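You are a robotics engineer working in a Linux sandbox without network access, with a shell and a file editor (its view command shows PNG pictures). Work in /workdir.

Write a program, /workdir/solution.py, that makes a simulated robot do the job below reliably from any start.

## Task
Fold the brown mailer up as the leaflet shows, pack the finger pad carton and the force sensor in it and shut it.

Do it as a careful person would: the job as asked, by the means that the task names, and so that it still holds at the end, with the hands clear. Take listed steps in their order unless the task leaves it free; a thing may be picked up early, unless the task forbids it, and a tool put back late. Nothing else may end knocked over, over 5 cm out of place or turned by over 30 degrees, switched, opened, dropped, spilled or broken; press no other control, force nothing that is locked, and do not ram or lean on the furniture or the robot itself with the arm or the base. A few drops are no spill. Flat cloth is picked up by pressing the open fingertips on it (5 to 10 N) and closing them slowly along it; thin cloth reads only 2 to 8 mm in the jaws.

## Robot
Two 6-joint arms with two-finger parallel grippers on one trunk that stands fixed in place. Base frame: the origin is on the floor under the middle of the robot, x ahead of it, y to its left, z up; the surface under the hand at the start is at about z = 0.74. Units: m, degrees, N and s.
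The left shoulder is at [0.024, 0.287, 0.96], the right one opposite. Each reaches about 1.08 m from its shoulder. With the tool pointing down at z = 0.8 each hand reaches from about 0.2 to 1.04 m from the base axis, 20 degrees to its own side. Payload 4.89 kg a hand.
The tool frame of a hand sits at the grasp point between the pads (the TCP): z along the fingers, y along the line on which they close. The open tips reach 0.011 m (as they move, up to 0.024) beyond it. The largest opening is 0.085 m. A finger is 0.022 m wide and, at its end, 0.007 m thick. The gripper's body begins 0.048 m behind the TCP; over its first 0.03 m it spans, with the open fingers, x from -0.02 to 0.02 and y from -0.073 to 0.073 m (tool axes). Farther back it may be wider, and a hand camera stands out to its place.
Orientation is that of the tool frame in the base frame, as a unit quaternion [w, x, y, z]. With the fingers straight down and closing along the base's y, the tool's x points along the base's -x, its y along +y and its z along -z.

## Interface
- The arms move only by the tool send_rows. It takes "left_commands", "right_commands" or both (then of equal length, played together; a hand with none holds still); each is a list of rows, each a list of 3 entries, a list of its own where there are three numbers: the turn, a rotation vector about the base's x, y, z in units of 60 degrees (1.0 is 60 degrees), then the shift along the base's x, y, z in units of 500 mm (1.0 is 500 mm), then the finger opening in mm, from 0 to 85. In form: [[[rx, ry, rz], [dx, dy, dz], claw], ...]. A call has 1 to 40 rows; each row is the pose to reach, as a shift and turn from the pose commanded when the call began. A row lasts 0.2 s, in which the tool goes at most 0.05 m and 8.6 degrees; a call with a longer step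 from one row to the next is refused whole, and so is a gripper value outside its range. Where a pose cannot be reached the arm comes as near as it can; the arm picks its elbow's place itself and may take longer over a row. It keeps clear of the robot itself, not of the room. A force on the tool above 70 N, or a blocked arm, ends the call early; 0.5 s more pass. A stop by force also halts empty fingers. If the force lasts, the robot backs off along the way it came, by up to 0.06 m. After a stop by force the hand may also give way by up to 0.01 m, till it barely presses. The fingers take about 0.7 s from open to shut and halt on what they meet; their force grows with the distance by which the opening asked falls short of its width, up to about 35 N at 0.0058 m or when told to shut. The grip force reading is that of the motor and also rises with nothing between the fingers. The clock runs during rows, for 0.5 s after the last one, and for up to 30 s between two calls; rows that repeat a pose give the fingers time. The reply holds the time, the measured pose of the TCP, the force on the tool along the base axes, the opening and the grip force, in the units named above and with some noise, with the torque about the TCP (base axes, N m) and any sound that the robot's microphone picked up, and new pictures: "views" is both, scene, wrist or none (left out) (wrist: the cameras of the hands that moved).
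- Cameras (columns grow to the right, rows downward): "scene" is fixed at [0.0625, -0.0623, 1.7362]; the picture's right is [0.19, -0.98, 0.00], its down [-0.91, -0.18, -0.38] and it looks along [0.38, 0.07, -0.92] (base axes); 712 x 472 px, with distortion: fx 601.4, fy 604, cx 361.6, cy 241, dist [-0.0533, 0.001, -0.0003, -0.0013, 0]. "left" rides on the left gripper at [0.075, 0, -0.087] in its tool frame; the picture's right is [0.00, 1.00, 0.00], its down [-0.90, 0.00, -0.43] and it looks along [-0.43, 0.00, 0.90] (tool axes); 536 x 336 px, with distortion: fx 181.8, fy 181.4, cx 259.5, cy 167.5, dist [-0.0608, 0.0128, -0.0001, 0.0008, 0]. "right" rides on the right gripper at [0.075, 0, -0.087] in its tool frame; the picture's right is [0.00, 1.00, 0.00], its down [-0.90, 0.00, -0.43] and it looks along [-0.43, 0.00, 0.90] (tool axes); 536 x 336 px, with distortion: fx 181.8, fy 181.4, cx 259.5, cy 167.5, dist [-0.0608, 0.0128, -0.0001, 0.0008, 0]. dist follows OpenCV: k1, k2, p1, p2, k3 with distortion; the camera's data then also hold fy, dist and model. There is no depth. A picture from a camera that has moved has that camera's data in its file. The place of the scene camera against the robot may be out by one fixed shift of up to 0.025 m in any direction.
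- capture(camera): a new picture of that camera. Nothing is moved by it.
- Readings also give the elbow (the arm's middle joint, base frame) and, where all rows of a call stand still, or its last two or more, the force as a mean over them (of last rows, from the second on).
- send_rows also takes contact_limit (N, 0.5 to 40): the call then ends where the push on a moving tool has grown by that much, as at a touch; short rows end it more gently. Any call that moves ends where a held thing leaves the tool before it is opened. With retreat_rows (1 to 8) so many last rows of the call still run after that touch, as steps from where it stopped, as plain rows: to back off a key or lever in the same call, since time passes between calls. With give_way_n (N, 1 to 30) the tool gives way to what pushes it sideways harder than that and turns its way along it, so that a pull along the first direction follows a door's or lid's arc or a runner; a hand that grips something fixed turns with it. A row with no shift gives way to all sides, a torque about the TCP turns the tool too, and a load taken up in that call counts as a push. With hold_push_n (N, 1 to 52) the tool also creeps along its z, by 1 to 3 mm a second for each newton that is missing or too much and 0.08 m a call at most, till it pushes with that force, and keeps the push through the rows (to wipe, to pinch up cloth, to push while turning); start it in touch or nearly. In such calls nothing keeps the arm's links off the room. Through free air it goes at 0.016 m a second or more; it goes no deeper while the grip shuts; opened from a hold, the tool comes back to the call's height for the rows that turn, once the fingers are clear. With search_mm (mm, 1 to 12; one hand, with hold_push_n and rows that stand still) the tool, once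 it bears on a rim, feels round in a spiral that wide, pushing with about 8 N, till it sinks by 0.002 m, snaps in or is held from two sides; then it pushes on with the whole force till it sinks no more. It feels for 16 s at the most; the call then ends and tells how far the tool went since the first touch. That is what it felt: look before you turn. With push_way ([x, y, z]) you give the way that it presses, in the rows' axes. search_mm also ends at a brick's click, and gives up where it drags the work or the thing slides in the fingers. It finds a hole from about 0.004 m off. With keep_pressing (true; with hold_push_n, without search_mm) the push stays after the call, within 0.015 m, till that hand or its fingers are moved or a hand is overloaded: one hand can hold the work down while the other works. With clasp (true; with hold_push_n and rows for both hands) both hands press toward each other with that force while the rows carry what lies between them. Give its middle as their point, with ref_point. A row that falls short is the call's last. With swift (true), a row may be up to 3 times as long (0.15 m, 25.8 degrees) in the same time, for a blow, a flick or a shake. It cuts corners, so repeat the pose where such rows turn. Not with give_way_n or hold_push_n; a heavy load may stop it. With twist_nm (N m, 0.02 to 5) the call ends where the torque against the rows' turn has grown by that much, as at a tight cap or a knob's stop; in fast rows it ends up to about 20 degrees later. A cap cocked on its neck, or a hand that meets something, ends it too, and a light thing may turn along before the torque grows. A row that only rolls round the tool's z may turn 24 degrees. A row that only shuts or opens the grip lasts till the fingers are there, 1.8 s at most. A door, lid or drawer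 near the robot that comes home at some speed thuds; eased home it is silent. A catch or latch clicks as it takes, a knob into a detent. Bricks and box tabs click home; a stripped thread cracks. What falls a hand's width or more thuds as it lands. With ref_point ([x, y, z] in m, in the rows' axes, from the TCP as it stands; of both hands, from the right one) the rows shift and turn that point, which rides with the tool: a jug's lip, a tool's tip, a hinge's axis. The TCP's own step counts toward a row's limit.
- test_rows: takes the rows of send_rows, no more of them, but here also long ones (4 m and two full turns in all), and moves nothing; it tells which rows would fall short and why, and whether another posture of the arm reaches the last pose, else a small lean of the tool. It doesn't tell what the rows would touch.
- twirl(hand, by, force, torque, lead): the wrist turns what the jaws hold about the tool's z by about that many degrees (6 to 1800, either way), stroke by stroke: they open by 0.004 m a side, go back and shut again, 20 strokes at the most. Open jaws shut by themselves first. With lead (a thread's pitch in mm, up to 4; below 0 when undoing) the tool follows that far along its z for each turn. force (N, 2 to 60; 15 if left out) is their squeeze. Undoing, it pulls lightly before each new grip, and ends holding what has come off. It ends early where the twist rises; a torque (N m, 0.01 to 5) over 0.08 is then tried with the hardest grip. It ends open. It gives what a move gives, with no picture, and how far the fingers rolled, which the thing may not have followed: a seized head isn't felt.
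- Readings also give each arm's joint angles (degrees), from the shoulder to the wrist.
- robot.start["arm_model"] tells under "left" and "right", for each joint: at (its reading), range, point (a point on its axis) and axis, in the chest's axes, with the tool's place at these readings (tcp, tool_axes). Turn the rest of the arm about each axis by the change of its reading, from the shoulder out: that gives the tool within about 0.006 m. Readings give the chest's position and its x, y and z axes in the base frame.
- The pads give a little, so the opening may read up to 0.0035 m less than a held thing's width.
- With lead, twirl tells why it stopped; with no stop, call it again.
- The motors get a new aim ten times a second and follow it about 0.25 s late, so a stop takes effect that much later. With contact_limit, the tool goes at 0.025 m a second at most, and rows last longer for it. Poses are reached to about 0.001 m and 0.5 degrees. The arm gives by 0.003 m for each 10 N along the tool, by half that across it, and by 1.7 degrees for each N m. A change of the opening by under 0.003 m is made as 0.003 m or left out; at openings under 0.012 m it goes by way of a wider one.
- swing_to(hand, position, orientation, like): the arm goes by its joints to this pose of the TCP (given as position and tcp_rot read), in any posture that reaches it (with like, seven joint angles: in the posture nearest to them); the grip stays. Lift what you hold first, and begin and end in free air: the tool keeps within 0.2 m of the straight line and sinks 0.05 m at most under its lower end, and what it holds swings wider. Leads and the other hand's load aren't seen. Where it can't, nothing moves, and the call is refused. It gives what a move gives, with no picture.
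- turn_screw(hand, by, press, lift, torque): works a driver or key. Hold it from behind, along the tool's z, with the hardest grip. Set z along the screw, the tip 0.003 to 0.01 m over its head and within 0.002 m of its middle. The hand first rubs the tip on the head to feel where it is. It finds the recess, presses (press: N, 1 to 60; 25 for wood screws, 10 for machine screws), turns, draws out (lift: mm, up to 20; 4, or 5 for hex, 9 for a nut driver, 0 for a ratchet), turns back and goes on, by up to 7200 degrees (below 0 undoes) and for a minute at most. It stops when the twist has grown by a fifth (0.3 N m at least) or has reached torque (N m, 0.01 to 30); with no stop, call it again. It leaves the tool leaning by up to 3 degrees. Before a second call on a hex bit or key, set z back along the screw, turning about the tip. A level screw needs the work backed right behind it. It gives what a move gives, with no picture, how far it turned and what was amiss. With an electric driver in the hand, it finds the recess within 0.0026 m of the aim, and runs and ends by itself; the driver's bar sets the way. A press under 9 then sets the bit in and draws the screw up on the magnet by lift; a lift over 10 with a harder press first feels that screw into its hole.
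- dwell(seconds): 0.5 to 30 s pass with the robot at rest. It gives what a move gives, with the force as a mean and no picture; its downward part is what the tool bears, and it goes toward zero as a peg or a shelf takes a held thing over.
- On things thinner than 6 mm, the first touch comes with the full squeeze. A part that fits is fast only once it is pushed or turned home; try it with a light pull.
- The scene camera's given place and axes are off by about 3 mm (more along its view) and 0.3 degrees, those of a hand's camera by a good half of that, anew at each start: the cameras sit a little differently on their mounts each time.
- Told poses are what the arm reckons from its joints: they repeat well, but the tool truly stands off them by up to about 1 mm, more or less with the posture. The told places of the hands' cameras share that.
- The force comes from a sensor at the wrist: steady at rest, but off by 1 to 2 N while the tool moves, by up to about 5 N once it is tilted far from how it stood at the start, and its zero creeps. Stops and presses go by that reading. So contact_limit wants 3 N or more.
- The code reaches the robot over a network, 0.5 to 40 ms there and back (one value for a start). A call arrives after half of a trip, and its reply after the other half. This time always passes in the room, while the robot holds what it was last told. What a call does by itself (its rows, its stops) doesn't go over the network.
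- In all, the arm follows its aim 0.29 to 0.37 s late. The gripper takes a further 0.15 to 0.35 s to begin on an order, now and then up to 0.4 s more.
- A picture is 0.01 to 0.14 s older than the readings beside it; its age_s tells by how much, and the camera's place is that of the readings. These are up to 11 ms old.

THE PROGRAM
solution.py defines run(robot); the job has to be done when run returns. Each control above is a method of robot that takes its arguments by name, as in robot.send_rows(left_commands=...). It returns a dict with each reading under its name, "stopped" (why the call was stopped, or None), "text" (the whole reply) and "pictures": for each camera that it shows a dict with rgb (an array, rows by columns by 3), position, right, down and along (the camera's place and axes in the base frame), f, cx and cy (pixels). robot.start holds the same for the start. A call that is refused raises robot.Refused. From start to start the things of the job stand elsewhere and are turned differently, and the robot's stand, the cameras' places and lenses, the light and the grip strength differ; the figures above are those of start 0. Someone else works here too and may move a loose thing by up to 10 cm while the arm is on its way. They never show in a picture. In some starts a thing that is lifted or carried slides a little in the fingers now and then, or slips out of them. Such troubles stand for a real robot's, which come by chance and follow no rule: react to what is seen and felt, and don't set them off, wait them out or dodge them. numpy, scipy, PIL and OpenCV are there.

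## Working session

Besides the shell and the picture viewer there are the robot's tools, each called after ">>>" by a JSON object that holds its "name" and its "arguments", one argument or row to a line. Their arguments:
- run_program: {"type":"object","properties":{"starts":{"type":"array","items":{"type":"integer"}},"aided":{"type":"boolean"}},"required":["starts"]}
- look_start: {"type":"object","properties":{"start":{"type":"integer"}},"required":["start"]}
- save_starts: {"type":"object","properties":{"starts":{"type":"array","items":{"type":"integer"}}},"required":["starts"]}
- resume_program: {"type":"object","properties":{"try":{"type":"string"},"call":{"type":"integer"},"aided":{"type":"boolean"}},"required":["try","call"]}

Start 0 reads:
t: 0.0
left_position: [0.5393, 0.1523, 1.0242]
left_tcp_rot: [0.0, 0.0, 1.0, 0.0]
left_contact_force: [0.0, 0.0, 0.0]
left_wrist_torque: [0.0, 0.0, 0.0]
left_opening: 0.0853
left_gripper_force: 0.0
left_joint angles: [15.0, 7.8, 0.0, 99.2, 107.0, 90.0, 15.1]
left_elbow: [0.1139, 0.398, 1.381]
right_position: [0.6058, -0.2653, 1.0252]
right_tcp_rot: [-0.001, -0.001, 1.0, -0.001]
right_contact_force: [0.0, 0.0, 0.0]
right_wrist_torque: [0.0, 0.0, 0.0]
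right_opening: 0.0853
right_gripper_force: 0.0
right_joint angles: [2.2, 10.3, 0.0, 96.2, 106.3, 90.1, 2.1]
right_elbow: [0.1349, -0.41, 1.3779]
chest position: [0.0001, 0.0, 0.9598]
chest axes: [[1.0, 0.0, 0.0], [0.0, 1.0, 0.0], [0.0, 0.0, 1.0]]
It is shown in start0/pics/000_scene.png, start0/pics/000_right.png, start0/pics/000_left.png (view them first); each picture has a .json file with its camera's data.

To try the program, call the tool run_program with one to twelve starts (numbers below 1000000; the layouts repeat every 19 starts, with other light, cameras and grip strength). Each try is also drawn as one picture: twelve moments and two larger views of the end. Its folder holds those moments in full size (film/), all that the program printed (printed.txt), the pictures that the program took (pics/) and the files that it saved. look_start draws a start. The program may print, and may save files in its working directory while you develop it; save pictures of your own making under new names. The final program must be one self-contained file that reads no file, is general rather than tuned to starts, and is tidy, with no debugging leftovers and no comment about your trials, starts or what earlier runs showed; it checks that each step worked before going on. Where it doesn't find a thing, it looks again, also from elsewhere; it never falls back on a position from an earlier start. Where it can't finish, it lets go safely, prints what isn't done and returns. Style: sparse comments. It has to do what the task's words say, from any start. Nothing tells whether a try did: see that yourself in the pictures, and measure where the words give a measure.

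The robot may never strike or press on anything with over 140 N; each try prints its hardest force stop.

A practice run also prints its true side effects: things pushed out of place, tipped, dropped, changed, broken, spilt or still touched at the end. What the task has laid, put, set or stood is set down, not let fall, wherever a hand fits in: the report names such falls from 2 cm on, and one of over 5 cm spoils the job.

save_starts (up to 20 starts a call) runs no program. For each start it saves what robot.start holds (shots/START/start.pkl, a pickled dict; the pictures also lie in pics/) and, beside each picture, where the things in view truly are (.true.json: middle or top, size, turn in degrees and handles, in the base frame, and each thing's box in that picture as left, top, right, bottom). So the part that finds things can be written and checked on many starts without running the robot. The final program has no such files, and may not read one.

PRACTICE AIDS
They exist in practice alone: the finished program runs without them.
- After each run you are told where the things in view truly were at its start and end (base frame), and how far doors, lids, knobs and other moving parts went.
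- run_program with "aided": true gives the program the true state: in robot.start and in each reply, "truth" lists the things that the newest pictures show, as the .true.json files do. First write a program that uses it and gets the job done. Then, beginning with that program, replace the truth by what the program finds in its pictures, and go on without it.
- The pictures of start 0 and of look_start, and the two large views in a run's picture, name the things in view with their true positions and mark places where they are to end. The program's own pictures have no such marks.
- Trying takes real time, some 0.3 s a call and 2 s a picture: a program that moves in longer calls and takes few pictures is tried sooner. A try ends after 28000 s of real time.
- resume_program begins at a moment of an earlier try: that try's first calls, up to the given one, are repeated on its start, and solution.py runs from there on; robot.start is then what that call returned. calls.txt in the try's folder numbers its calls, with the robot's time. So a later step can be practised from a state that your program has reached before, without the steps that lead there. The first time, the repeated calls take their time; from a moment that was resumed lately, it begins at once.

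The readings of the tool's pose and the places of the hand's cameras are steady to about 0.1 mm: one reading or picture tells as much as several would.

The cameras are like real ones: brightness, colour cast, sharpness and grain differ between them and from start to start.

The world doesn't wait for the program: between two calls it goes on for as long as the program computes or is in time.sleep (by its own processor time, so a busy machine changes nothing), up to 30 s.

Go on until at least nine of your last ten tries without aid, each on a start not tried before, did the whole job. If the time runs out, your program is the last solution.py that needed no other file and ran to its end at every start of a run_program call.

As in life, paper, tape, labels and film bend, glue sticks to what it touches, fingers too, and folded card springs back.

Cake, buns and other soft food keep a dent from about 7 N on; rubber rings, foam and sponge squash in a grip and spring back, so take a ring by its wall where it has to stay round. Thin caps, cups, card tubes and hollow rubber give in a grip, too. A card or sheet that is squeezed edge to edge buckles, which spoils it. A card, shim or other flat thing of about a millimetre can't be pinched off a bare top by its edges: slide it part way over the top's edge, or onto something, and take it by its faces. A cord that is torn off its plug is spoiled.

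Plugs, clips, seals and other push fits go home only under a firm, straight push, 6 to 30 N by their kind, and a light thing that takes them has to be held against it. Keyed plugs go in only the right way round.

```bash
cd /workdir; ls -laR . | head -50; cat start0/pics/*.json; nproc; free -g; python3 -c "import cv2, numpy, scipy; print(cv2.__version__, numpy.__version__, scipy.__version__)"
```

```text
.:
total 16
drwxr-xr-x  4 agent agent 4096 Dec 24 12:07 .
drwxr-xr-x 22 root  root  4096 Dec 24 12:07 ..
drwxr-xr-x  2 agent agent 4096 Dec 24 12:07 pics
drwxr-xr-x  3 agent agent 4096 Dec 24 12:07 start0

./pics:
total 8
drwxr-xr-x 2 agent agent 4096 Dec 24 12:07 .
drwxr-xr-x 4 agent agent 4096 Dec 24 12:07 ..

./start0:
total 12
drwxr-xr-x 3 agent agent 4096 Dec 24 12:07 .
drwxr-xr-x 4 agent agent 4096 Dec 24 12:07 ..
drwxr-xr-x 2 agent agent 4096 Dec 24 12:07 pics

./start0/pics:
total 988
drwxr-xr-x 2 agent agent   4096 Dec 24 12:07 .
drwxr-xr-x 3 agent agent   4096 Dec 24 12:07 ..
-rw-r--r-- 1 agent agent    274 Jan  1  1970 000_left.json
-rw-r--r-- 1 agent agent 274765 Jan  1  1970 000_left.png
-rw-r--r-- 1 agent agent    277 Jan  1  1970 000_right.json
-rw-r--r-- 1 agent agent 266217 Jan  1  1970 000_right.png
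-rw-r--r-- 1 agent agent    276 Jan  1  1970 000_scene.json
-rw-r--r-- 1 agent agent 443337 Jan  1  1970 000_scene.png
{"position": [0.4642, 0.1514, 1.1117], "right": [-0.0003, 1.0, 0.0001], "down": [0.9026, 0.0003, 0.4306], "along": [0.4306, 0.0002, -0.9026], "f": 181.8, "cx": 259.5, "cy": 167.5, "fy": 181.4, "dist": [-0.0608, 0.0128, -0.0001, 0.0008, 0], "model": "radial", "age_s": 0.041}{"position": [0.5301, -0.2658, 1.1121], "right": [-0.0019, 1.0, -0.0023], "down": [0.9031, 0.0027, 0.4295], "along": [0.4295, -0.0013, -0.9031], "f": 181.8, "cx": 259.5, "cy": 167.5, "fy": 181.4, "dist": [-0.0608, 0.0128, -0.0001, 0.0008, 0], "model": "radial", "age_s": 0.044}{"position": [0.0625, -0.0623, 1.7362], "right": [0.191, -0.9816, 0.0], "down": [-0.9063, -0.1764, -0.3841], "along": [0.377, 0.0734, -0.9233], "f": 601.4, "cx": 361.6, "cy": 241.0, "fy": 604.0, "dist": [-0.0533, 0.001, -0.0003, -0.0013, 0], "model": "radial", "age_s": 0.057}2
               total        used        free      shared  buff/cache   available
Mem:               3           0           3           0           0           3
Swap:              0           0           0
4.12.0 2.3.5 1.16.1
```

View /workdir/start0/pics/000_scene.png

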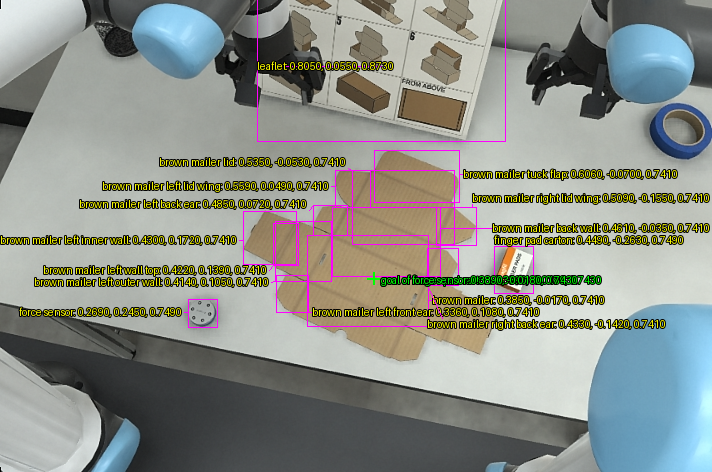

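View /workdir/start0/pics/000_right.png

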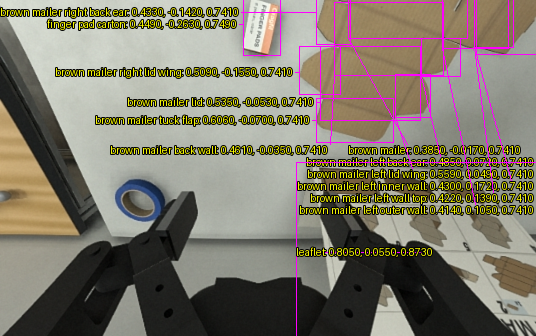

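View /workdir/start0/pics/000_left.png

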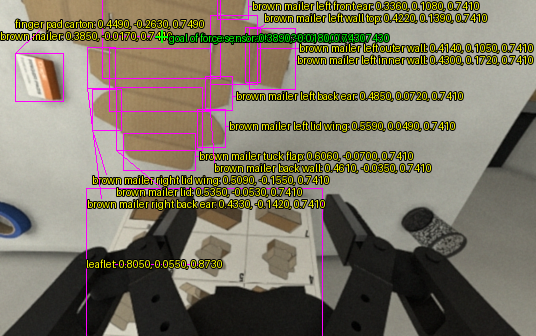

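>>> {"name": "save_starts", "arguments": {
  "starts": [0,1,2,3,4,5,6,7,8,9,10,11,12,13,14,15,16,17,18]
}}

```text
shots/0: start.pkl, pics/000_scene.true.json, pics/000_right.true.json, pics/000_left.true.json
shots/1: start.pkl, pics/000_scene.true.json, pics/000_right.true.json, pics/000_left.true.json
shots/2: start.pkl, pics/000_scene.true.json, pics/000_right.true.json, pics/000_left.true.json
shots/3: start.pkl, pics/000_scene.true.json, pics/000_right.true.json, pics/000_left.true.json
shots/4: start.pkl, pics/000_scene.true.json, pics/000_right.true.json, pics/000_left.true.json
shots/5: start.pkl, pics/000_scene.true.json, pics/000_right.true.json, pics/000_left.true.json
shots/6: start.pkl, pics/000_scene.true.json, pics/000_right.true.json, pics/000_left.true.json
shots/7: start.pkl, pics/000_scene.true.json, pics/000_right.true.json, pics/000_left.true.json
shots/8: start.pkl, pics/000_scene.true.json, pics/000_right.true.json, pics/000_left.true.json
shots/9: start.pkl, pics/000_scene.true.json, pics/000_right.true.json, pics/000_left.true.json
shots/10: start.pkl, pics/000_scene.true.json, pics/000_right.true.json, pics/000_left.true.json
shots/11: start.pkl, pics/000_scene.true.json, pics/000_right.true.json, pics/000_left.true.json
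shots/12: start.pkl, pics/000_scene.true.json, pics/000_right.true.json, pics/000_left.true.json
shots/13: start.pkl, pics/000_scene.true.json, pics/000_right.true.json, pics/000_left.true.json
shots/14: start.pkl, pics/000_scene.true.json, pics/000_right.true.json, pics/000_left.true.json
shots/15: start.pkl, pics/000_scene.true.json, pics/000_right.true.json, pics/000_left.true.json
shots/16: start.pkl, pics/000_scene.true.json, pics/000_right.true.json, pics/000_left.true.json
shots/17: start.pkl, pics/000_scene.true.json, pics/000_right.true.json, pics/000_left.true.json
shots/18: start.pkl, pics/000_scene.true.json, pics/000_right.true.json, pics/000_left.true.json
```

```bash
cd /workdir; ls -R shots/0; cat shots/0/pics/000_scene.true.json; python3 -c "
import pickle
d=pickle.load(open('shots/0/start.pkl','rb'))
for k,v in d.items():
    if k!='pictures': print(k,':',v)
print({k:{kk:(vv if kk!='rgb' else vv.shape) for kk,vv in v.items()} for k,v in d['pictures'].items()})
"
```

```text
shots/0:
pics
start.pkl

shots/0/pics:
000_left.json
000_left.png
000_left.true.json
000_right.json
000_right.png
000_right.true.json
000_scene.json
000_scene.png
000_scene.true.json
{"time_s": 0.0, "things": [{"name": "brown mailer", "centre": [0.385, -0.017, 0.741], "size": [0.186, 0.093, 0.003], "yaw": -104.0, "tilt": 0, "foot_top_z": [0.74, 0.743], "box": [307, 235, 428, 326]}, {"name": "finger pad carton", "centre": [0.449, -0.263, 0.749], "size": [0.07, 0.045, 0.018], "yaw": -13.0, "tilt": 0, "foot_top_z": [0.74, 0.758], "box": [494, 246, 533, 293]}, {"name": "brown mailer inside", "top": [0.389, -0.018, 0.743], "size": [0.142, 0.066], "yaw": -104.0}, {"name": "force sensor", "centre": [0.269, 0.245, 0.749], "size": [0.045, 0.045, 0.018], "yaw": 85.0, "tilt": 0, "foot_top_z":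 [0.74, 0.758], "box": [188, 299, 217, 327]}, {"name": "brown mailer left back ear", "centre": [0.485, 0.072, 0.741], "handles": [[0.485, 0.087, 0.741]], "moves": "turns", "axis": [0.97, -0.24, 0.0], "pivot": [0.482, 0.052, 0.741], "now": 0.0, "shut_open": [90.0, 0.0], "box": [313, 205, 347, 235]}, {"name": "brown mailer left lid wing", "centre": [0.559, 0.049, 0.741], "handles": [[0.572, 0.07, 0.741]], "moves": "turns", "axis": [0.97, -0.24, 0.0], "pivot": [0.553, 0.027, 0.741], "now": 0.0, "shut_open": [90.0, 0.0], "box": [335, 170, 370, 207]}, {"name": "brown mailer left inner wall", "centre": [0.43, 0.172, 0.741], "handles": [[0.436, 0.194, 0.741]], "moves": "turns", "axis": [0.97, -0.24, 0.0], "pivot": [0.423, 0.142, 0.741], "now": -0.0, "shut_open": [90.0, 0.0], "box": [243, 211, 296, 264]}, {"name": "brown mailer left wall top", "centre": [0.422, 0.139, 0.741], "moves": "turns", "axis": [0.97, -0.24, 0.0], "pivot": [0.422, 0.135, 0.741], "now": -0.0, "shut_open": [90.0, 0.0], "box": [273, 223, 298, 265]}, {"name": "brown mailer left outer wall", "centre": [0.414, 0.105, 0.741], "moves": "turns", "axis": [0.97, -0.24, 0.0], "pivot": [0.407, 0.074, 0.741], "now": -0.0, "shut_open": [90.0, 0.0], "box": [275, 221, 331, 281]}, {"name": "brown mailer right lid wing", "centre": [0.509, -0.155, 0.741], "handles": [[0.512, -0.179, 0.741]], "moves": "turns", "axis": [-0.97, 0.24, 0.0], "pivot": [0.514, -0.132, 0.741], "now": 0.0, "shut_open": [90.0, 0.0], "box": [436, 207, 476, 245]}, {"name": "leaflet", "centre": [0.805, 0.055, 0.873], "size": [0.42, 0.193, 0.265], "yaw": -94.0, "tilt": 0, "foot_top_z": [0.74, 1.005], "box": [257, -5, 505, 141]}, {"name": "brown mailer tuck flap", "centre": [0.606, -0.07, 0.741], "handles": [[0.625, -0.075, 0.741]], "moves": "turns", "axis":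 [-0.24, -0.97, 0.0], "pivot": [0.578, -0.064, 0.741], "now": -0.0, "shut_open": [90.0, 0.0], "box": [374, 150, 459, 202]}, {"name": "brown mailer back wall", "centre": [0.461, -0.035, 0.741], "moves": "turns", "axis": [-0.24, -0.97, 0.0], "pivot": [0.43, -0.028, 0.741], "now": -0.0, "shut_open": [90.0, 0.0], "box": [332, 207, 440, 276]}, {"name": "brown mailer lid", "centre": [0.535, -0.053, 0.741], "moves": "turns", "axis": [-0.24, -0.97, 0.0], "pivot": [0.491, -0.042, 0.741], "now": -0.0, "shut_open": [90.0, 0.0], "box": [352, 170, 454, 244]}, {"name": "brown mailer left front ear", "centre": [0.336, 0.108, 0.741], "handles": [[0.343, 0.121, 0.741]], "moves": "turns", "axis": [0.97, -0.24, 0.0], "pivot": [0.329, 0.089, 0.741], "now": -0.0, "shut_open": [90.0, 0.0], "box": [276, 275, 308, 312]}, {"name": "brown mailer right back ear", "centre": [0.433, -0.142, 0.741], "handles": [[0.426, -0.155, 0.741]], "moves": "turns", "axis": [-0.97, 0.24, 0.0], "pivot": [0.44, -0.123, 0.741], "now": 0.0, "shut_open": [90.0, 0.0], "box": [427, 248, 458, 285]}]}stopped : None
text : t: 0.0
left_position: [0.5393, 0.1523, 1.0242]
left_tcp_rot: [0.0, 0.0, 1.0, 0.0]
left_contact_force: [0.0, 0.0, 0.0]
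left_wrist_torque: [0.0, 0.0, 0.0]
left_opening: 0.0853
left_gripper_force: 0.0
left_joint angles: [15.0, 7.8, 0.0, 99.2, 107.0, 90.0, 15.1]
left_elbow: [0.1139, 0.398, 1.381]
right_position: [0.6058, -0.2653, 1.0252]
right_tcp_rot: [-0.001, -0.001, 1.0, -0.001]
right_contact_force: [0.0, 0.0, 0.0]
right_wrist_torque: [0.0, 0.0, 0.0]
right_opening: 0.0853
right_gripper_force: 0.0
right_joint angles: [2.2, 10.3, 0.0, 96.2, 106.3, 90.1, 2.1]
right_elbow: [0.1349, -0.41, 1.3779]
chest position: [0.0001, 0.0, 0.9598]
chest axes: [[1.0, 0.0, 0.0], [0.0, 1.0, 0.0], [0.0, 0.0, 1.0]]
t : 0.0
left_position : [0.5393, 0.1523, 1.0242]
left_tcp_rot : [0.0, 0.0, 1.0, 0.0]
left_contact_force : [0.0, 0.0, 0.0]
left_wrist_torque : [0.0, 0.0, 0.0]
left_opening : 0.0853
left_gripper_force : 0.0
left_joint angles : [15.0, 7.8, 0.0, 99.2, 107.0, 90.0, 15.1]
left_elbow : [0.1139, 0.398, 1.381]
right_position : [0.6058, -0.2653, 1.0252]
right_tcp_rot : [-0.001, -0.001, 1.0, -0.001]
right_contact_force : [0.0, 0.0, 0.0]
right_wrist_torque : [0.0, 0.0, 0.0]
right_opening : 0.0853
right_gripper_force : 0.0
right_joint angles : [2.2, 10.3, 0.0, 96.2, 106.3, 90.1, 2.1]
right_elbow : [0.1349, -0.41, 1.3779]
chest position : [0.0001, 0.0, 0.9598]
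chest axes : [[1.0, 0.0, 0.0], [0.0, 1.0, 0.0], [0.0, 0.0, 1.0]]
arm_model : {'left': {'at': [15.04, 7.78, 0.0, 99.23, 107.0, 90.0, 15.06], 'range': [[-170.0, 170.0], [-95.0, 112.0], [0.0, 0.0], [2.0, 164.0], [-66.0, 273.0], [-170.0, 170.0], [-175.0, 175.0]], 'point': [[0.06, 0.42, 0.0], [0.0242, 0.2867, 0.0], [0.0242, 0.2867, 0.0], [0.1137, 0.3983, 0.4211], [0.4757, 0.301, 0.3064], [0.4428, 0.1784, 0.3064], [0.5393, 0.1524, 0.2064]], 'axis': [[0.0, 0.0, -1.0], [0.2595, 0.9657, 0.0], [0.0, 0.0, 0.0], [0.2595, 0.9657, 0.0], [-0.2595, -0.9657, 0.0], [0.9657, -0.2595, -0.0002], [0.0002, 0.0, 1.0]], 'slides': [False, False, False, False, False, False, False], 'tcp': [0.5393, 0.1524, 0.0643], 'tool_axes': [[-1.0, -0.0003, 0.0002], [-0.0003, 1.0, 0.0], [-0.0002, 0.0, -1.0]]}, 'right': {'at': [2.21, 10.25, 0.0, 96.18, 106.34, 90.12, 2.09], 'range': [[-170.0, 170.0], [-95.0, 112.0], [0.0, 0.0], [2.0, 164.0], [-66.0, 273.0], [-170.0, 170.0], [-175.0, 175.0]], 'point': [[0.06, -0.42, 0.0], [0.0547, -0.2821, 0.0], [0.0547, -0.2821, 0.0], [0.1353, -0.4101, 0.4182], [0.511, -0.3956, 0.3073], [0.5061, -0.2687, 0.3073], [0.6059, -0.265, 0.2072]], 'axis': [[0.0, 0.0, 1.0], [-0.0386, 0.9993, 0.0], [0.0, 0.0, 0.0], [-0.0386, 0.9993, 0.0], [0.0386, -0.9993, 0.0], [-0.9993, -0.0386, 0.0017], [-0.0016, -0.0021, -1.0]], 'slides': [False, False, False, False, False, False, False], 'tcp': [0.6057, -0.2653, 0.0651], 'tool_axes': [[-1.0, -0.0022, 0.0016], [-0.0022, 1.0, -0.0021], [-0.0016, -0.0021, -1.0]]}}
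{'scene': {'position': array([ 0.0625, -0.0623,  1.7362]), 'right': array([ 0.191 , -0.9816,  0.    ]), 'down': array([-0.9063, -0.1764, -0.3841]), 'along': array([ 0.377 ,  0.0734, -0.9233]), 'f': 601.4, 'cx': 361.6, 'cy': 241.0, 'fy': 604.0, 'dist': array([-0.0533,  0.001 , -0.0003, -0.0013,  0.    ]), 'model': 'radial', 'age_s': 0.057, 'rgb': (472, 712, 3)}, 'right': {'position': array([ 0.5301, -0.2658,  1.1121]), 'right': array([-0.0019,  1.    , -0.0023]), 'down': array([0.9031, 0.0027, 0.4295]), 'along': array([ 0.4295, -0.0013, -0.9031]), 'f': 181.8, 'cx': 259.5, 'cy': 167.5, 'fy': 181.4, 'dist': array([-0.0608,  0.0128, -0.0001,  0.0008,  0.    ]), 'model': 'radial', 'age_s': 0.044, 'rgb': (336, 536, 3)}, 'left': {'position': array([0.4642, 0.1514, 1.1117]), 'right': array([-3.e-04,  1.e+00,  1.e-04]), 'down': array([9.026e-01, 3.000e-04, 4.306e-01]), 'along': array([ 4.306e-01,  2.000e-04, -9.026e-01]), 'f': 181.8, 'cx': 259.5, 'cy': 167.5, 'fy': 181.4, 'dist': array([-0.0608,  0.0128, -0.0001,  0.0008,  0.    ]), 'model': 'radial', 'age_s': 0.041, 'rgb': (336, 536, 3)}}
```

```bash
cd /workdir; mkdir -p v; python3 -c "
import pickle,cv2,numpy as np
ims=[]
for i in range(19):
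    d=pickle.load(open(f'shots/{i}/start.pkl','rb'))
    im=d['pictures']['scene']['rgb'][:,:,::-1].copy()
    print(i,im.shape,d['pictures']['scene']['position'],d['pictures']['scene']['f'],d['pictures']['left']['rgb'].shape,d['pictures']['left']['f'], d['left_position'], d['right_position'], d['chest position'])
    im=cv2.resize(im,(712,472))
    cv2.putText(im,str(i),(10,30),0,1,(0,0,255),2)
    ims.append(im)
ims.append(ims[0]*0)
for k in range(0,20,4):
    cv2.imwrite(f'v/all{k}.png',np.vstack([np.hstack(ims[k:k+2]),np.hstack(ims[k+2:k+4])]))
d=pickle.load(open(f'shots/0/start.pkl','rb'))
cv2.imwrite('v/s0.png',cv2.resize(d['pictures']['scene']['rgb'][:,:,::-1],None,fx=2.2,fy=2.2,interpolation=cv2.INTER_CUBIC))
"
```

```text
0 (472, 712, 3) [ 0.0625 -0.0623  1.7362] 601.4 (336, 536, 3) 181.8 [0.5393, 0.1523, 1.0242] [0.6058, -0.2653, 1.0252] [0.0001, 0.0, 0.9598]
1 (472, 712, 3) [0.2199 0.1197 1.6993] 467.7 (336, 536, 3) 181.8 [0.4648, 0.4122, 1.0457] [0.5606, -0.0142, 1.0738] [0.0, 0.0001, 0.96]
2 (472, 712, 3) [0.1811 0.011  2.0593] 601.4 (336, 536, 3) 181.8 [0.6107, 0.3446, 0.9834] [0.5476, -0.1227, 0.9931] [-0.0002, 0.0, 0.96]
3 (472, 712, 3) [0.1843 0.1074 1.6972] 568.3 (336, 536, 3) 181.8 [0.5566, 0.4199, 0.9741] [0.5443, -0.1333, 1.0689] [-0.0, -0.0, 0.9599]
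4 (472, 712, 3) [0.1535 0.1094 1.7242] 526.7 (336, 536, 3) 181.8 [0.5288, 0.1855, 1.0578] [0.5854, -0.2157, 1.0239] [0.0001, -0.0, 0.9599]
5 (472, 712, 3) [0.2273 0.1225 1.6618] 441.5 (336, 536, 3) 181.8 [0.5639, 0.2314, 0.9943] [0.5934, -0.3382, 0.9989] [0.0001, 0.0, 0.96]
6 (472, 712, 3) [0.3552 0.0913 1.7305] 507.8 (336, 536, 3) 181.8 [0.6032, 0.3948, 1.0687] [0.6349, -0.1792, 1.0763] [0.0, 0.0001, 0.96]
7 (472, 712, 3) [0.3138 0.2053 1.7395] 522.0 (336, 536, 3) 181.8 [0.6188, 0.435, 1.0621] [0.5308, -0.1806, 1.0646] [-0.0001, -0.0, 0.96]
8 (472, 712, 3) [ 0.1816 -0.1422  1.7257] 557.5 (336, 536, 3) 181.8 [0.6422, 0.0765, 0.9781] [0.5709, -0.5169, 1.0165] [0.0001, 0.0001, 0.9602]
9 (472, 712, 3) [ 0.3448 -0.2586  1.6683] 545.0 (336, 536, 3) 181.8 [0.5801, 0.2319, 1.0795] [0.6742, -0.3052, 0.9946] [-0.0001, -0.0001, 0.9599]
10 (472, 712, 3) [0.348  0.1819 1.7769] 485.3 (336, 536, 3) 181.8 [0.6401, 0.3624, 1.0241] [0.6503, -0.2857, 1.0465] [0.0001, -0.0001, 0.9599]
11 (472, 712, 3) [ 0.2819 -0.1138  1.7302] 364.1 (336, 536, 3) 181.8 [0.5439, 0.1361, 1.0731] [0.5536, -0.3005, 1.0071] [0.0001, 0.0001, 0.96]
12 (472, 712, 3) [ 0.2886 -0.0531  1.7279] 462.2 (336, 536, 3) 181.8 [0.5458, 0.1283, 1.0644] [0.4985, -0.3515, 1.042] [-0.0, 0.0001, 0.9601]
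13 (472, 712, 3) [0.1615 0.0104 1.7353] 441.2 (336, 536, 3) 181.8 [0.6123, 0.2041, 1.0083] [0.4978, -0.2589, 1.0742] [0.0001, -0.0001, 0.9601]
14 (472, 712, 3) [ 0.1338 -0.1333  1.664 ] 516.2 (336, 536, 3) 181.8 [0.5411, 0.1459, 1.0152] [0.554, -0.4273, 1.0542] [0.0, -0.0, 0.9602]
15 (472, 712, 3) [0.418  0.2041 1.7343] 410.8 (336, 536, 3) 181.8 [0.4538, 0.458, 1.046] [0.554, -0.0836, 1.0445] [0.0001, 0.0001, 0.9601]
16 (472, 712, 3) [ 0.2872 -0.1402  1.7368] 516.2 (336, 536, 3) 181.8 [0.5953, 0.1623, 1.0029] [0.6403, -0.3681, 1.0347] [-0.0, 0.0001, 0.9598]
17 (472, 712, 3) [0.1822 0.0236 1.7647] 427.8 (336, 536, 3) 181.8 [0.5949, 0.2179, 1.0219] [0.684, -0.4034, 1.0681] [0.0001, -0.0001, 0.9599]
18 (472, 712, 3) [0.3019 0.2062 1.6877] 408.8 (336, 536, 3) 181.8 [0.5916, 0.3091, 1.0001] [0.6076, -0.2941, 1.0242] [0.0001, -0.0001, 0.9601]
```

View /workdir/v/s0.png

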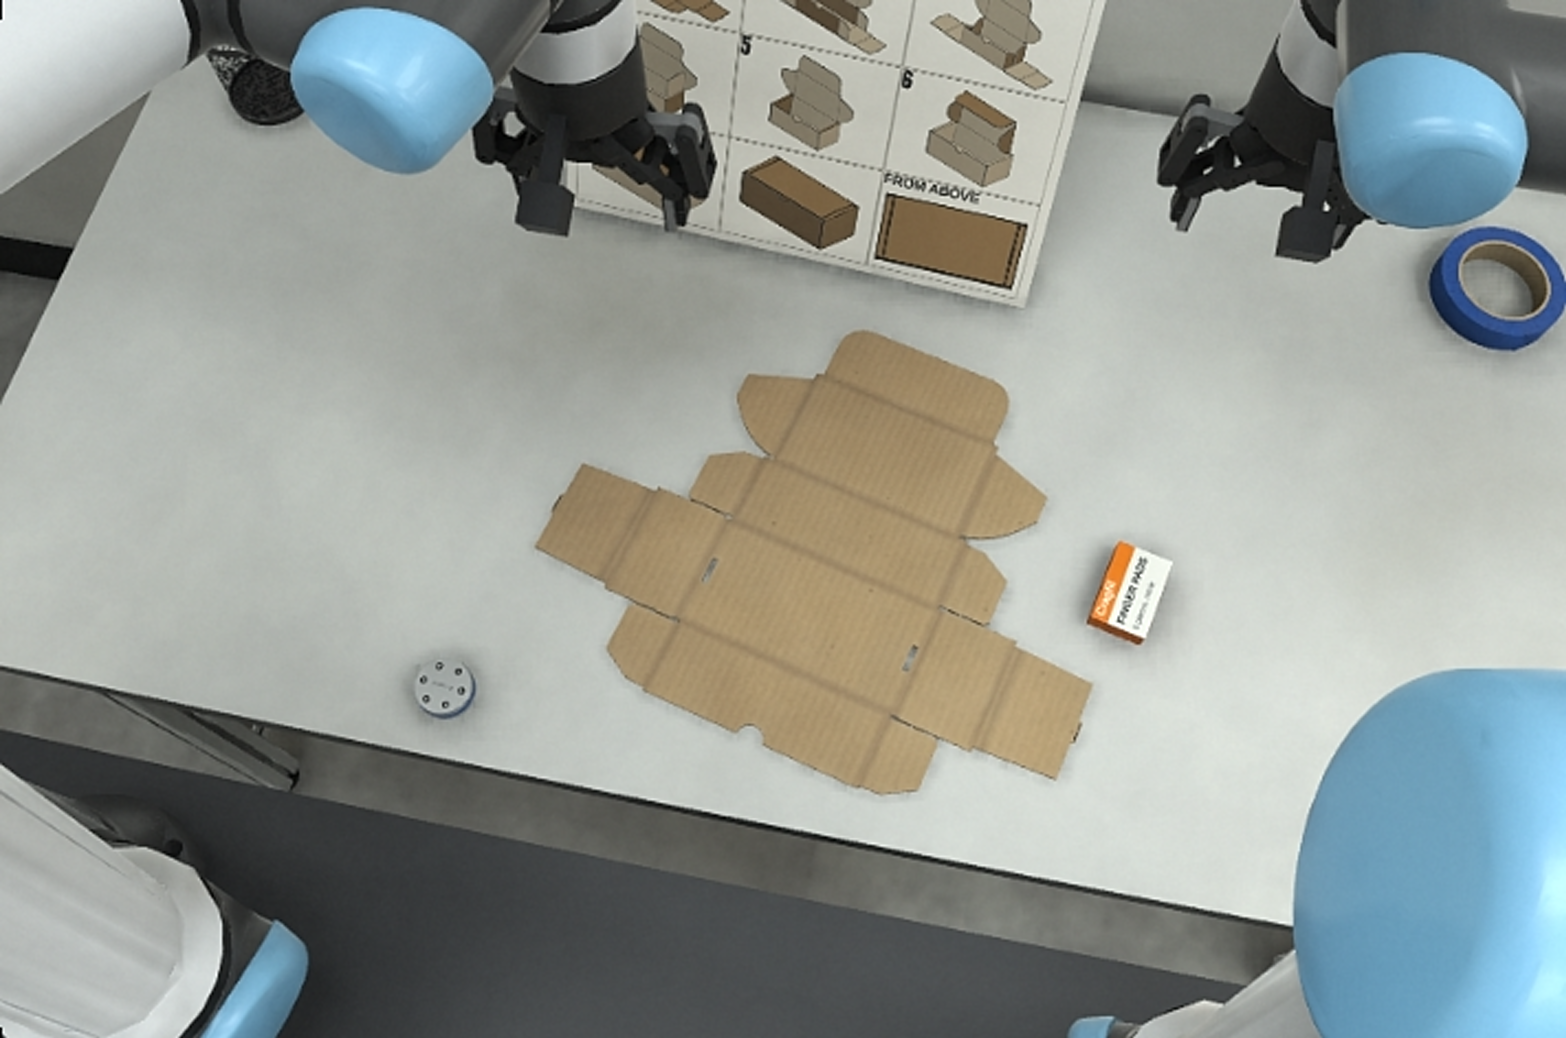

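View /workdir/v/all0.png

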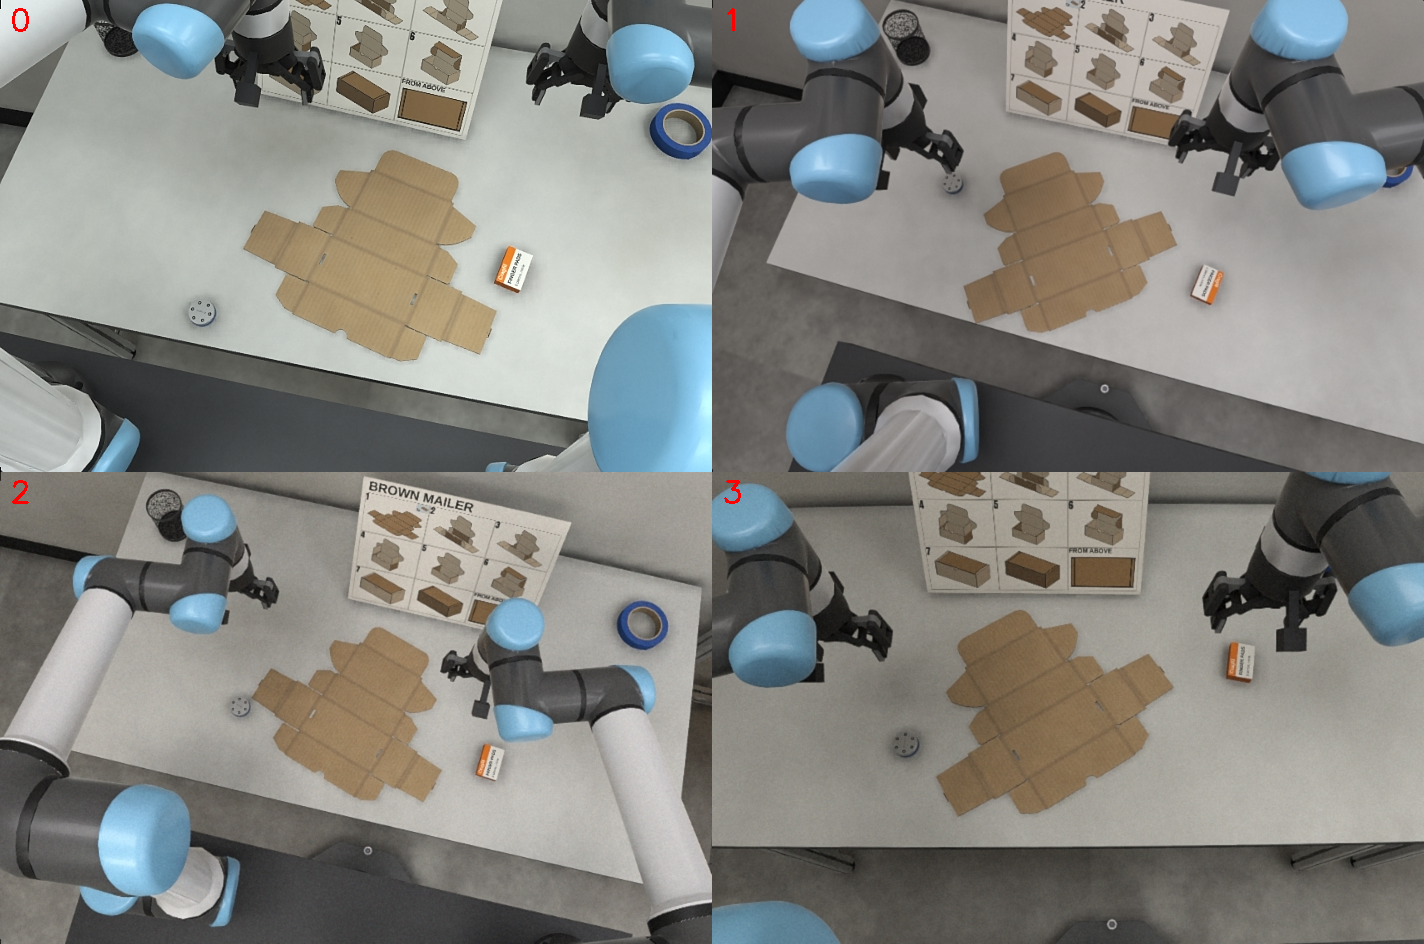

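View /workdir/v/all4.png

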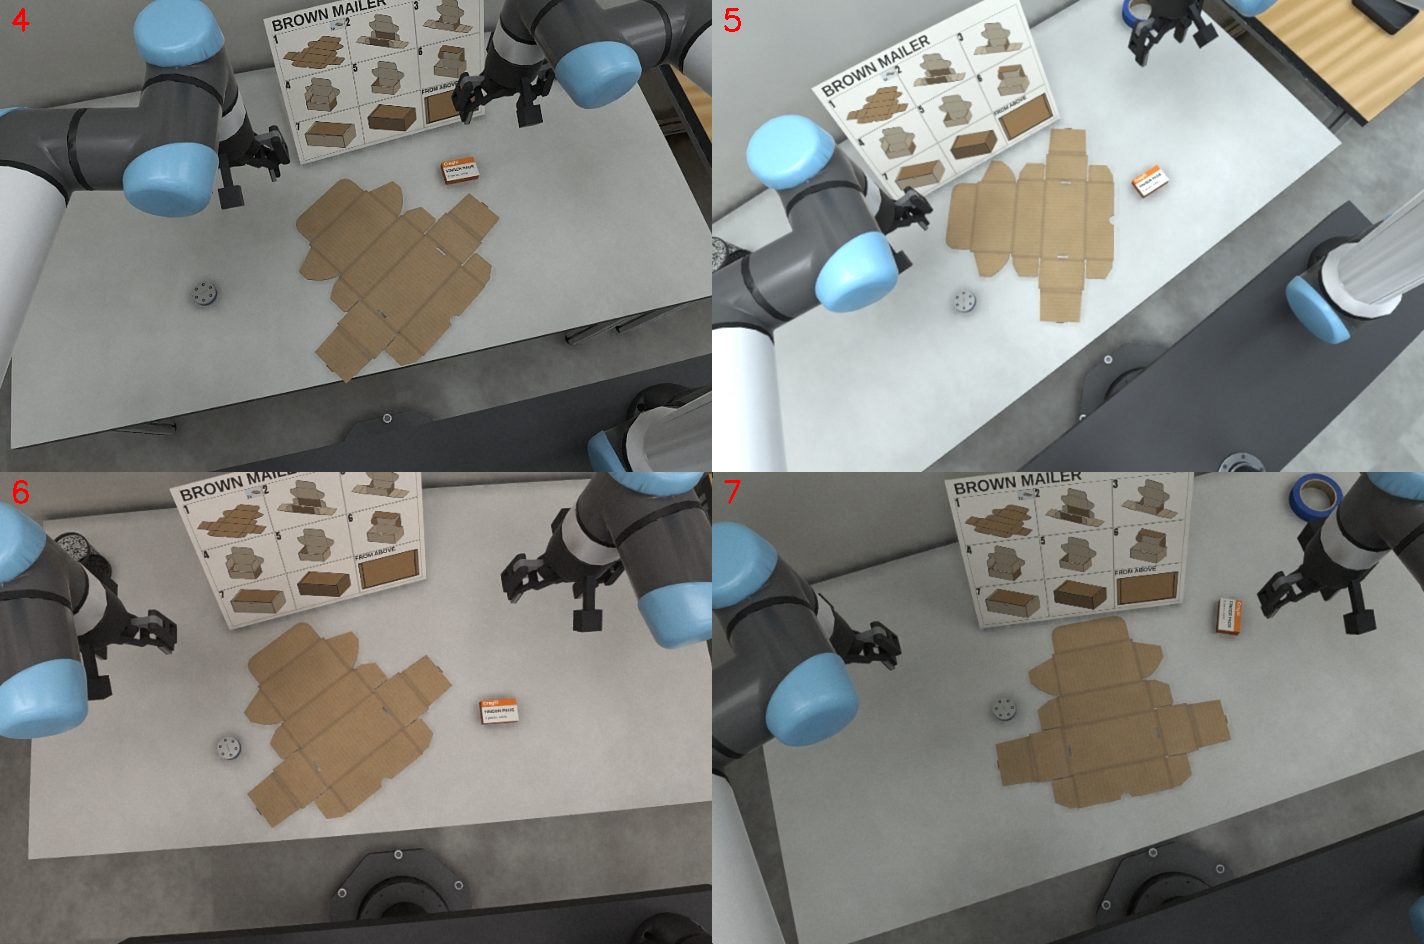

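```bash
cd /workdir; python3 -c "
import json,numpy as np
for i in range(19):
    th={}
    for c in ['scene','left','right']:
        for t in json.load(open(f'shots/{i}/pics/000_{c}.true.json'))['things']: th[t['name']]=t
    s=str(i)
    for n in ['brown mailer','finger pad carton','force sensor','leaflet']:
        t=th.get(n)
        if t: s+=f\" | {t['centre']} {t['yaw']}\"+ (f\" {t['size']}\" if n!='leaflet' else '')
    print(s)
    if i==0 or i==2: print(list(th))
"; python3 - <<'E'
import json,numpy as np,collections
acc=collections.defaultdict(list)
for i in range(19):
    th={}
    for c in ['scene','left','right']:
        for t in json.load(open(f'/workdir/shots/{i}/pics/000_{c}.true.json'))['things']: th[t['name']]=t
    m=th['brown mailer'];c=np.array(m['centre'])
    ax=np.array(th['brown mailer lid']['centre'])-c; ax[2]=0; ax/=np.linalg.norm(ax)
    R=np.array([ax,np.cross([0,0,1],ax),[0,0,1]])
    for n,t in th.items():
        if n.startswith('brown'):
            for k in ['centre','pivot','top']:
                if k in t: acc[n,k].append(R@(np.array(t[k])-c))
            if 'handles' in t: acc[n,'h'].append(R@(np.array(t['handles'][0])-c))
for k,v in acc.items(): print(k,len(v),np.round(np.mean(v,0)*1000,1),np.round(np.std(v,0)*1000,1))
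E
```

```text
0 | [0.385, -0.017, 0.741] -104.0 [0.186, 0.093, 0.003] | [0.449, -0.263, 0.749] -13.0 [0.07, 0.045, 0.018] | [0.269, 0.245, 0.749] 85.0 [0.045, 0.045, 0.018] | [0.805, 0.055, 0.873] -94.0
['brown mailer', 'finger pad carton', 'brown mailer inside', 'force sensor', 'brown mailer left back ear', 'brown mailer left lid wing', 'brown mailer left inner wall', 'brown mailer left wall top', 'brown mailer left outer wall', 'brown mailer right lid wing', 'leaflet', 'brown mailer tuck flap', 'brown mailer back wall', 'brown mailer lid', 'brown mailer left front ear', 'brown mailer right back ear']
1 | [0.435, 0.168, 0.741] -53.0 [0.186, 0.093, 0.003] | [0.466, -0.112, 0.749] 170.0 [0.07, 0.045, 0.018] | [0.541, 0.466, 0.749] -179.0 [0.045, 0.045, 0.018]
2 | [0.443, 0.109, 0.741] -108.0 [0.186, 0.093, 0.003] | [0.451, -0.216, 0.749] -5.0 [0.07, 0.045, 0.018] | [0.448, 0.352, 0.749] -107.0 [0.045, 0.045, 0.018]
['brown mailer', 'finger pad carton', 'brown mailer inside', 'force sensor', 'brown mailer right lid wing', 'brown mailer left inner wall', 'brown mailer right back ear', 'brown mailer left wall top', 'brown mailer left back ear', 'brown mailer left outer wall', 'brown mailer right inner wall', 'brown mailer left lid wing', 'brown mailer right wall top', 'brown mailer right outer wall', 'brown mailer lid', 'brown mailer tuck flap']
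3 | [0.522, 0.125, 0.741] -58.0 [0.186, 0.093, 0.003] | [0.652, -0.215, 0.749] -12.0 [0.07, 0.045, 0.018] | [0.494, 0.393, 0.749] 1.0 [0.045, 0.045, 0.018]
4 | [0.421, -0.067, 0.741] -56.0 [0.186, 0.093, 0.003] | [0.632, -0.222, 0.749] -90.0 [0.07, 0.045, 0.018] | [0.478, 0.326, 0.749] -65.0 [0.045, 0.045, 0.018] | [0.834, -0.099, 0.873] -84.0
5 | [0.513, -0.052, 0.741] -39.0 [0.186, 0.093, 0.003] | [0.466, -0.257, 0.749] -93.0 [0.07, 0.045, 0.018] | [0.489, 0.221, 0.749] -32.0 [0.045, 0.045, 0.018]
6 | [0.501, 0.109, 0.741] -56.0 [0.186, 0.093, 0.003] | [0.53, -0.185, 0.749] -90.0 [0.07, 0.045, 0.018] | [0.501, 0.348, 0.749] -162.0 [0.045, 0.045, 0.018]
7 | [0.472, 0.091, 0.741] -96.0 [0.186, 0.093, 0.003] | [0.645, -0.217, 0.749] 154.0 [0.07, 0.045, 0.018] | [0.596, 0.273, 0.749] 17.0 [0.045, 0.045, 0.018]
8 | [0.497, -0.137, 0.741] -19.0 [0.186, 0.093, 0.003] | [0.406, -0.34, 0.749] -156.0 [0.07, 0.045, 0.018] | [0.467, 0.164, 0.749] 25.0 [0.045, 0.045, 0.018] | [0.887, -0.179, 0.873] -93.0
9 | [0.482, -0.079, 0.741] -77.0 [0.186, 0.093, 0.003] | [0.653, -0.235, 0.749] -155.0 [0.07, 0.045, 0.018] | [0.59, 0.217, 0.749] -120.0 [0.045, 0.045, 0.018]
10 | [0.461, 0.027, 0.741] -125.0 [0.186, 0.093, 0.003] | [0.597, -0.273, 0.749] -7.0 [0.07, 0.045, 0.018] | [0.329, 0.274, 0.749] 161.0 [0.045, 0.045, 0.018] | [0.826, -0.077, 0.873] -101.0
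11 | [0.531, -0.105, 0.741] -11.0 [0.186, 0.093, 0.003] | [0.483, -0.358, 0.749] -108.0 [0.07, 0.045, 0.018] | [0.519, 0.28, 0.749] -84.0 [0.045, 0.045, 0.018]
12 | [0.544, -0.073, 0.741] -63.0 [0.186, 0.093, 0.003] | [0.476, -0.302, 0.749] -92.0 [0.07, 0.045, 0.018] | [0.63, 0.203, 0.749] 157.0 [0.045, 0.045, 0.018]
13 | [0.534, -0.009, 0.741] 118.0 [0.186, 0.093, 0.003] | [0.42, -0.347, 0.749] -6.0 [0.07, 0.045, 0.018] | [0.428, 0.228, 0.749] -7.0 [0.045, 0.045, 0.018]
14 | [0.385, -0.097, 0.741] -98.0 [0.186, 0.093, 0.003] | [0.488, -0.315, 0.749] -12.0 [0.07, 0.045, 0.018] | [0.512, 0.138, 0.749] -30.0 [0.045, 0.045, 0.018] | [0.79, -0.082, 0.873] -96.0
15 | [0.517, 0.167, 0.741] -112.0 [0.186, 0.093, 0.003] | [0.588, -0.102, 0.749] -30.0 [0.07, 0.045, 0.018] | [0.558, 0.434, 0.749] -85.0 [0.045, 0.045, 0.018]
16 | [0.418, -0.077, 0.741] -128.0 [0.186, 0.093, 0.003] | [0.437, -0.371, 0.749] -172.0 [0.07, 0.045, 0.018] | [0.524, 0.235, 0.749] 82.0 [0.045, 0.045, 0.018] | [0.795, -0.009, 0.873] -87.0
17 | [0.496, -0.086, 0.741] -136.0 [0.186, 0.093, 0.003] | [0.345, -0.324, 0.749] 14.0 [0.07, 0.045, 0.018] | [0.391, 0.266, 0.749] -115.0 [0.045, 0.045, 0.018] | [0.848, 0.057, 0.873] -87.0
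18 | [0.543, -0.007, 0.741] -134.0 [0.186, 0.093, 0.003] | [0.59, -0.306, 0.749] 15.0 [0.07, 0.045, 0.018] | [0.545, 0.309, 0.749] -125.0 [0.045, 0.045, 0.018]Traceback (most recent call last):
  File "<stdin>", line 8, in <module>
KeyError: 'brown mailer lid'
```

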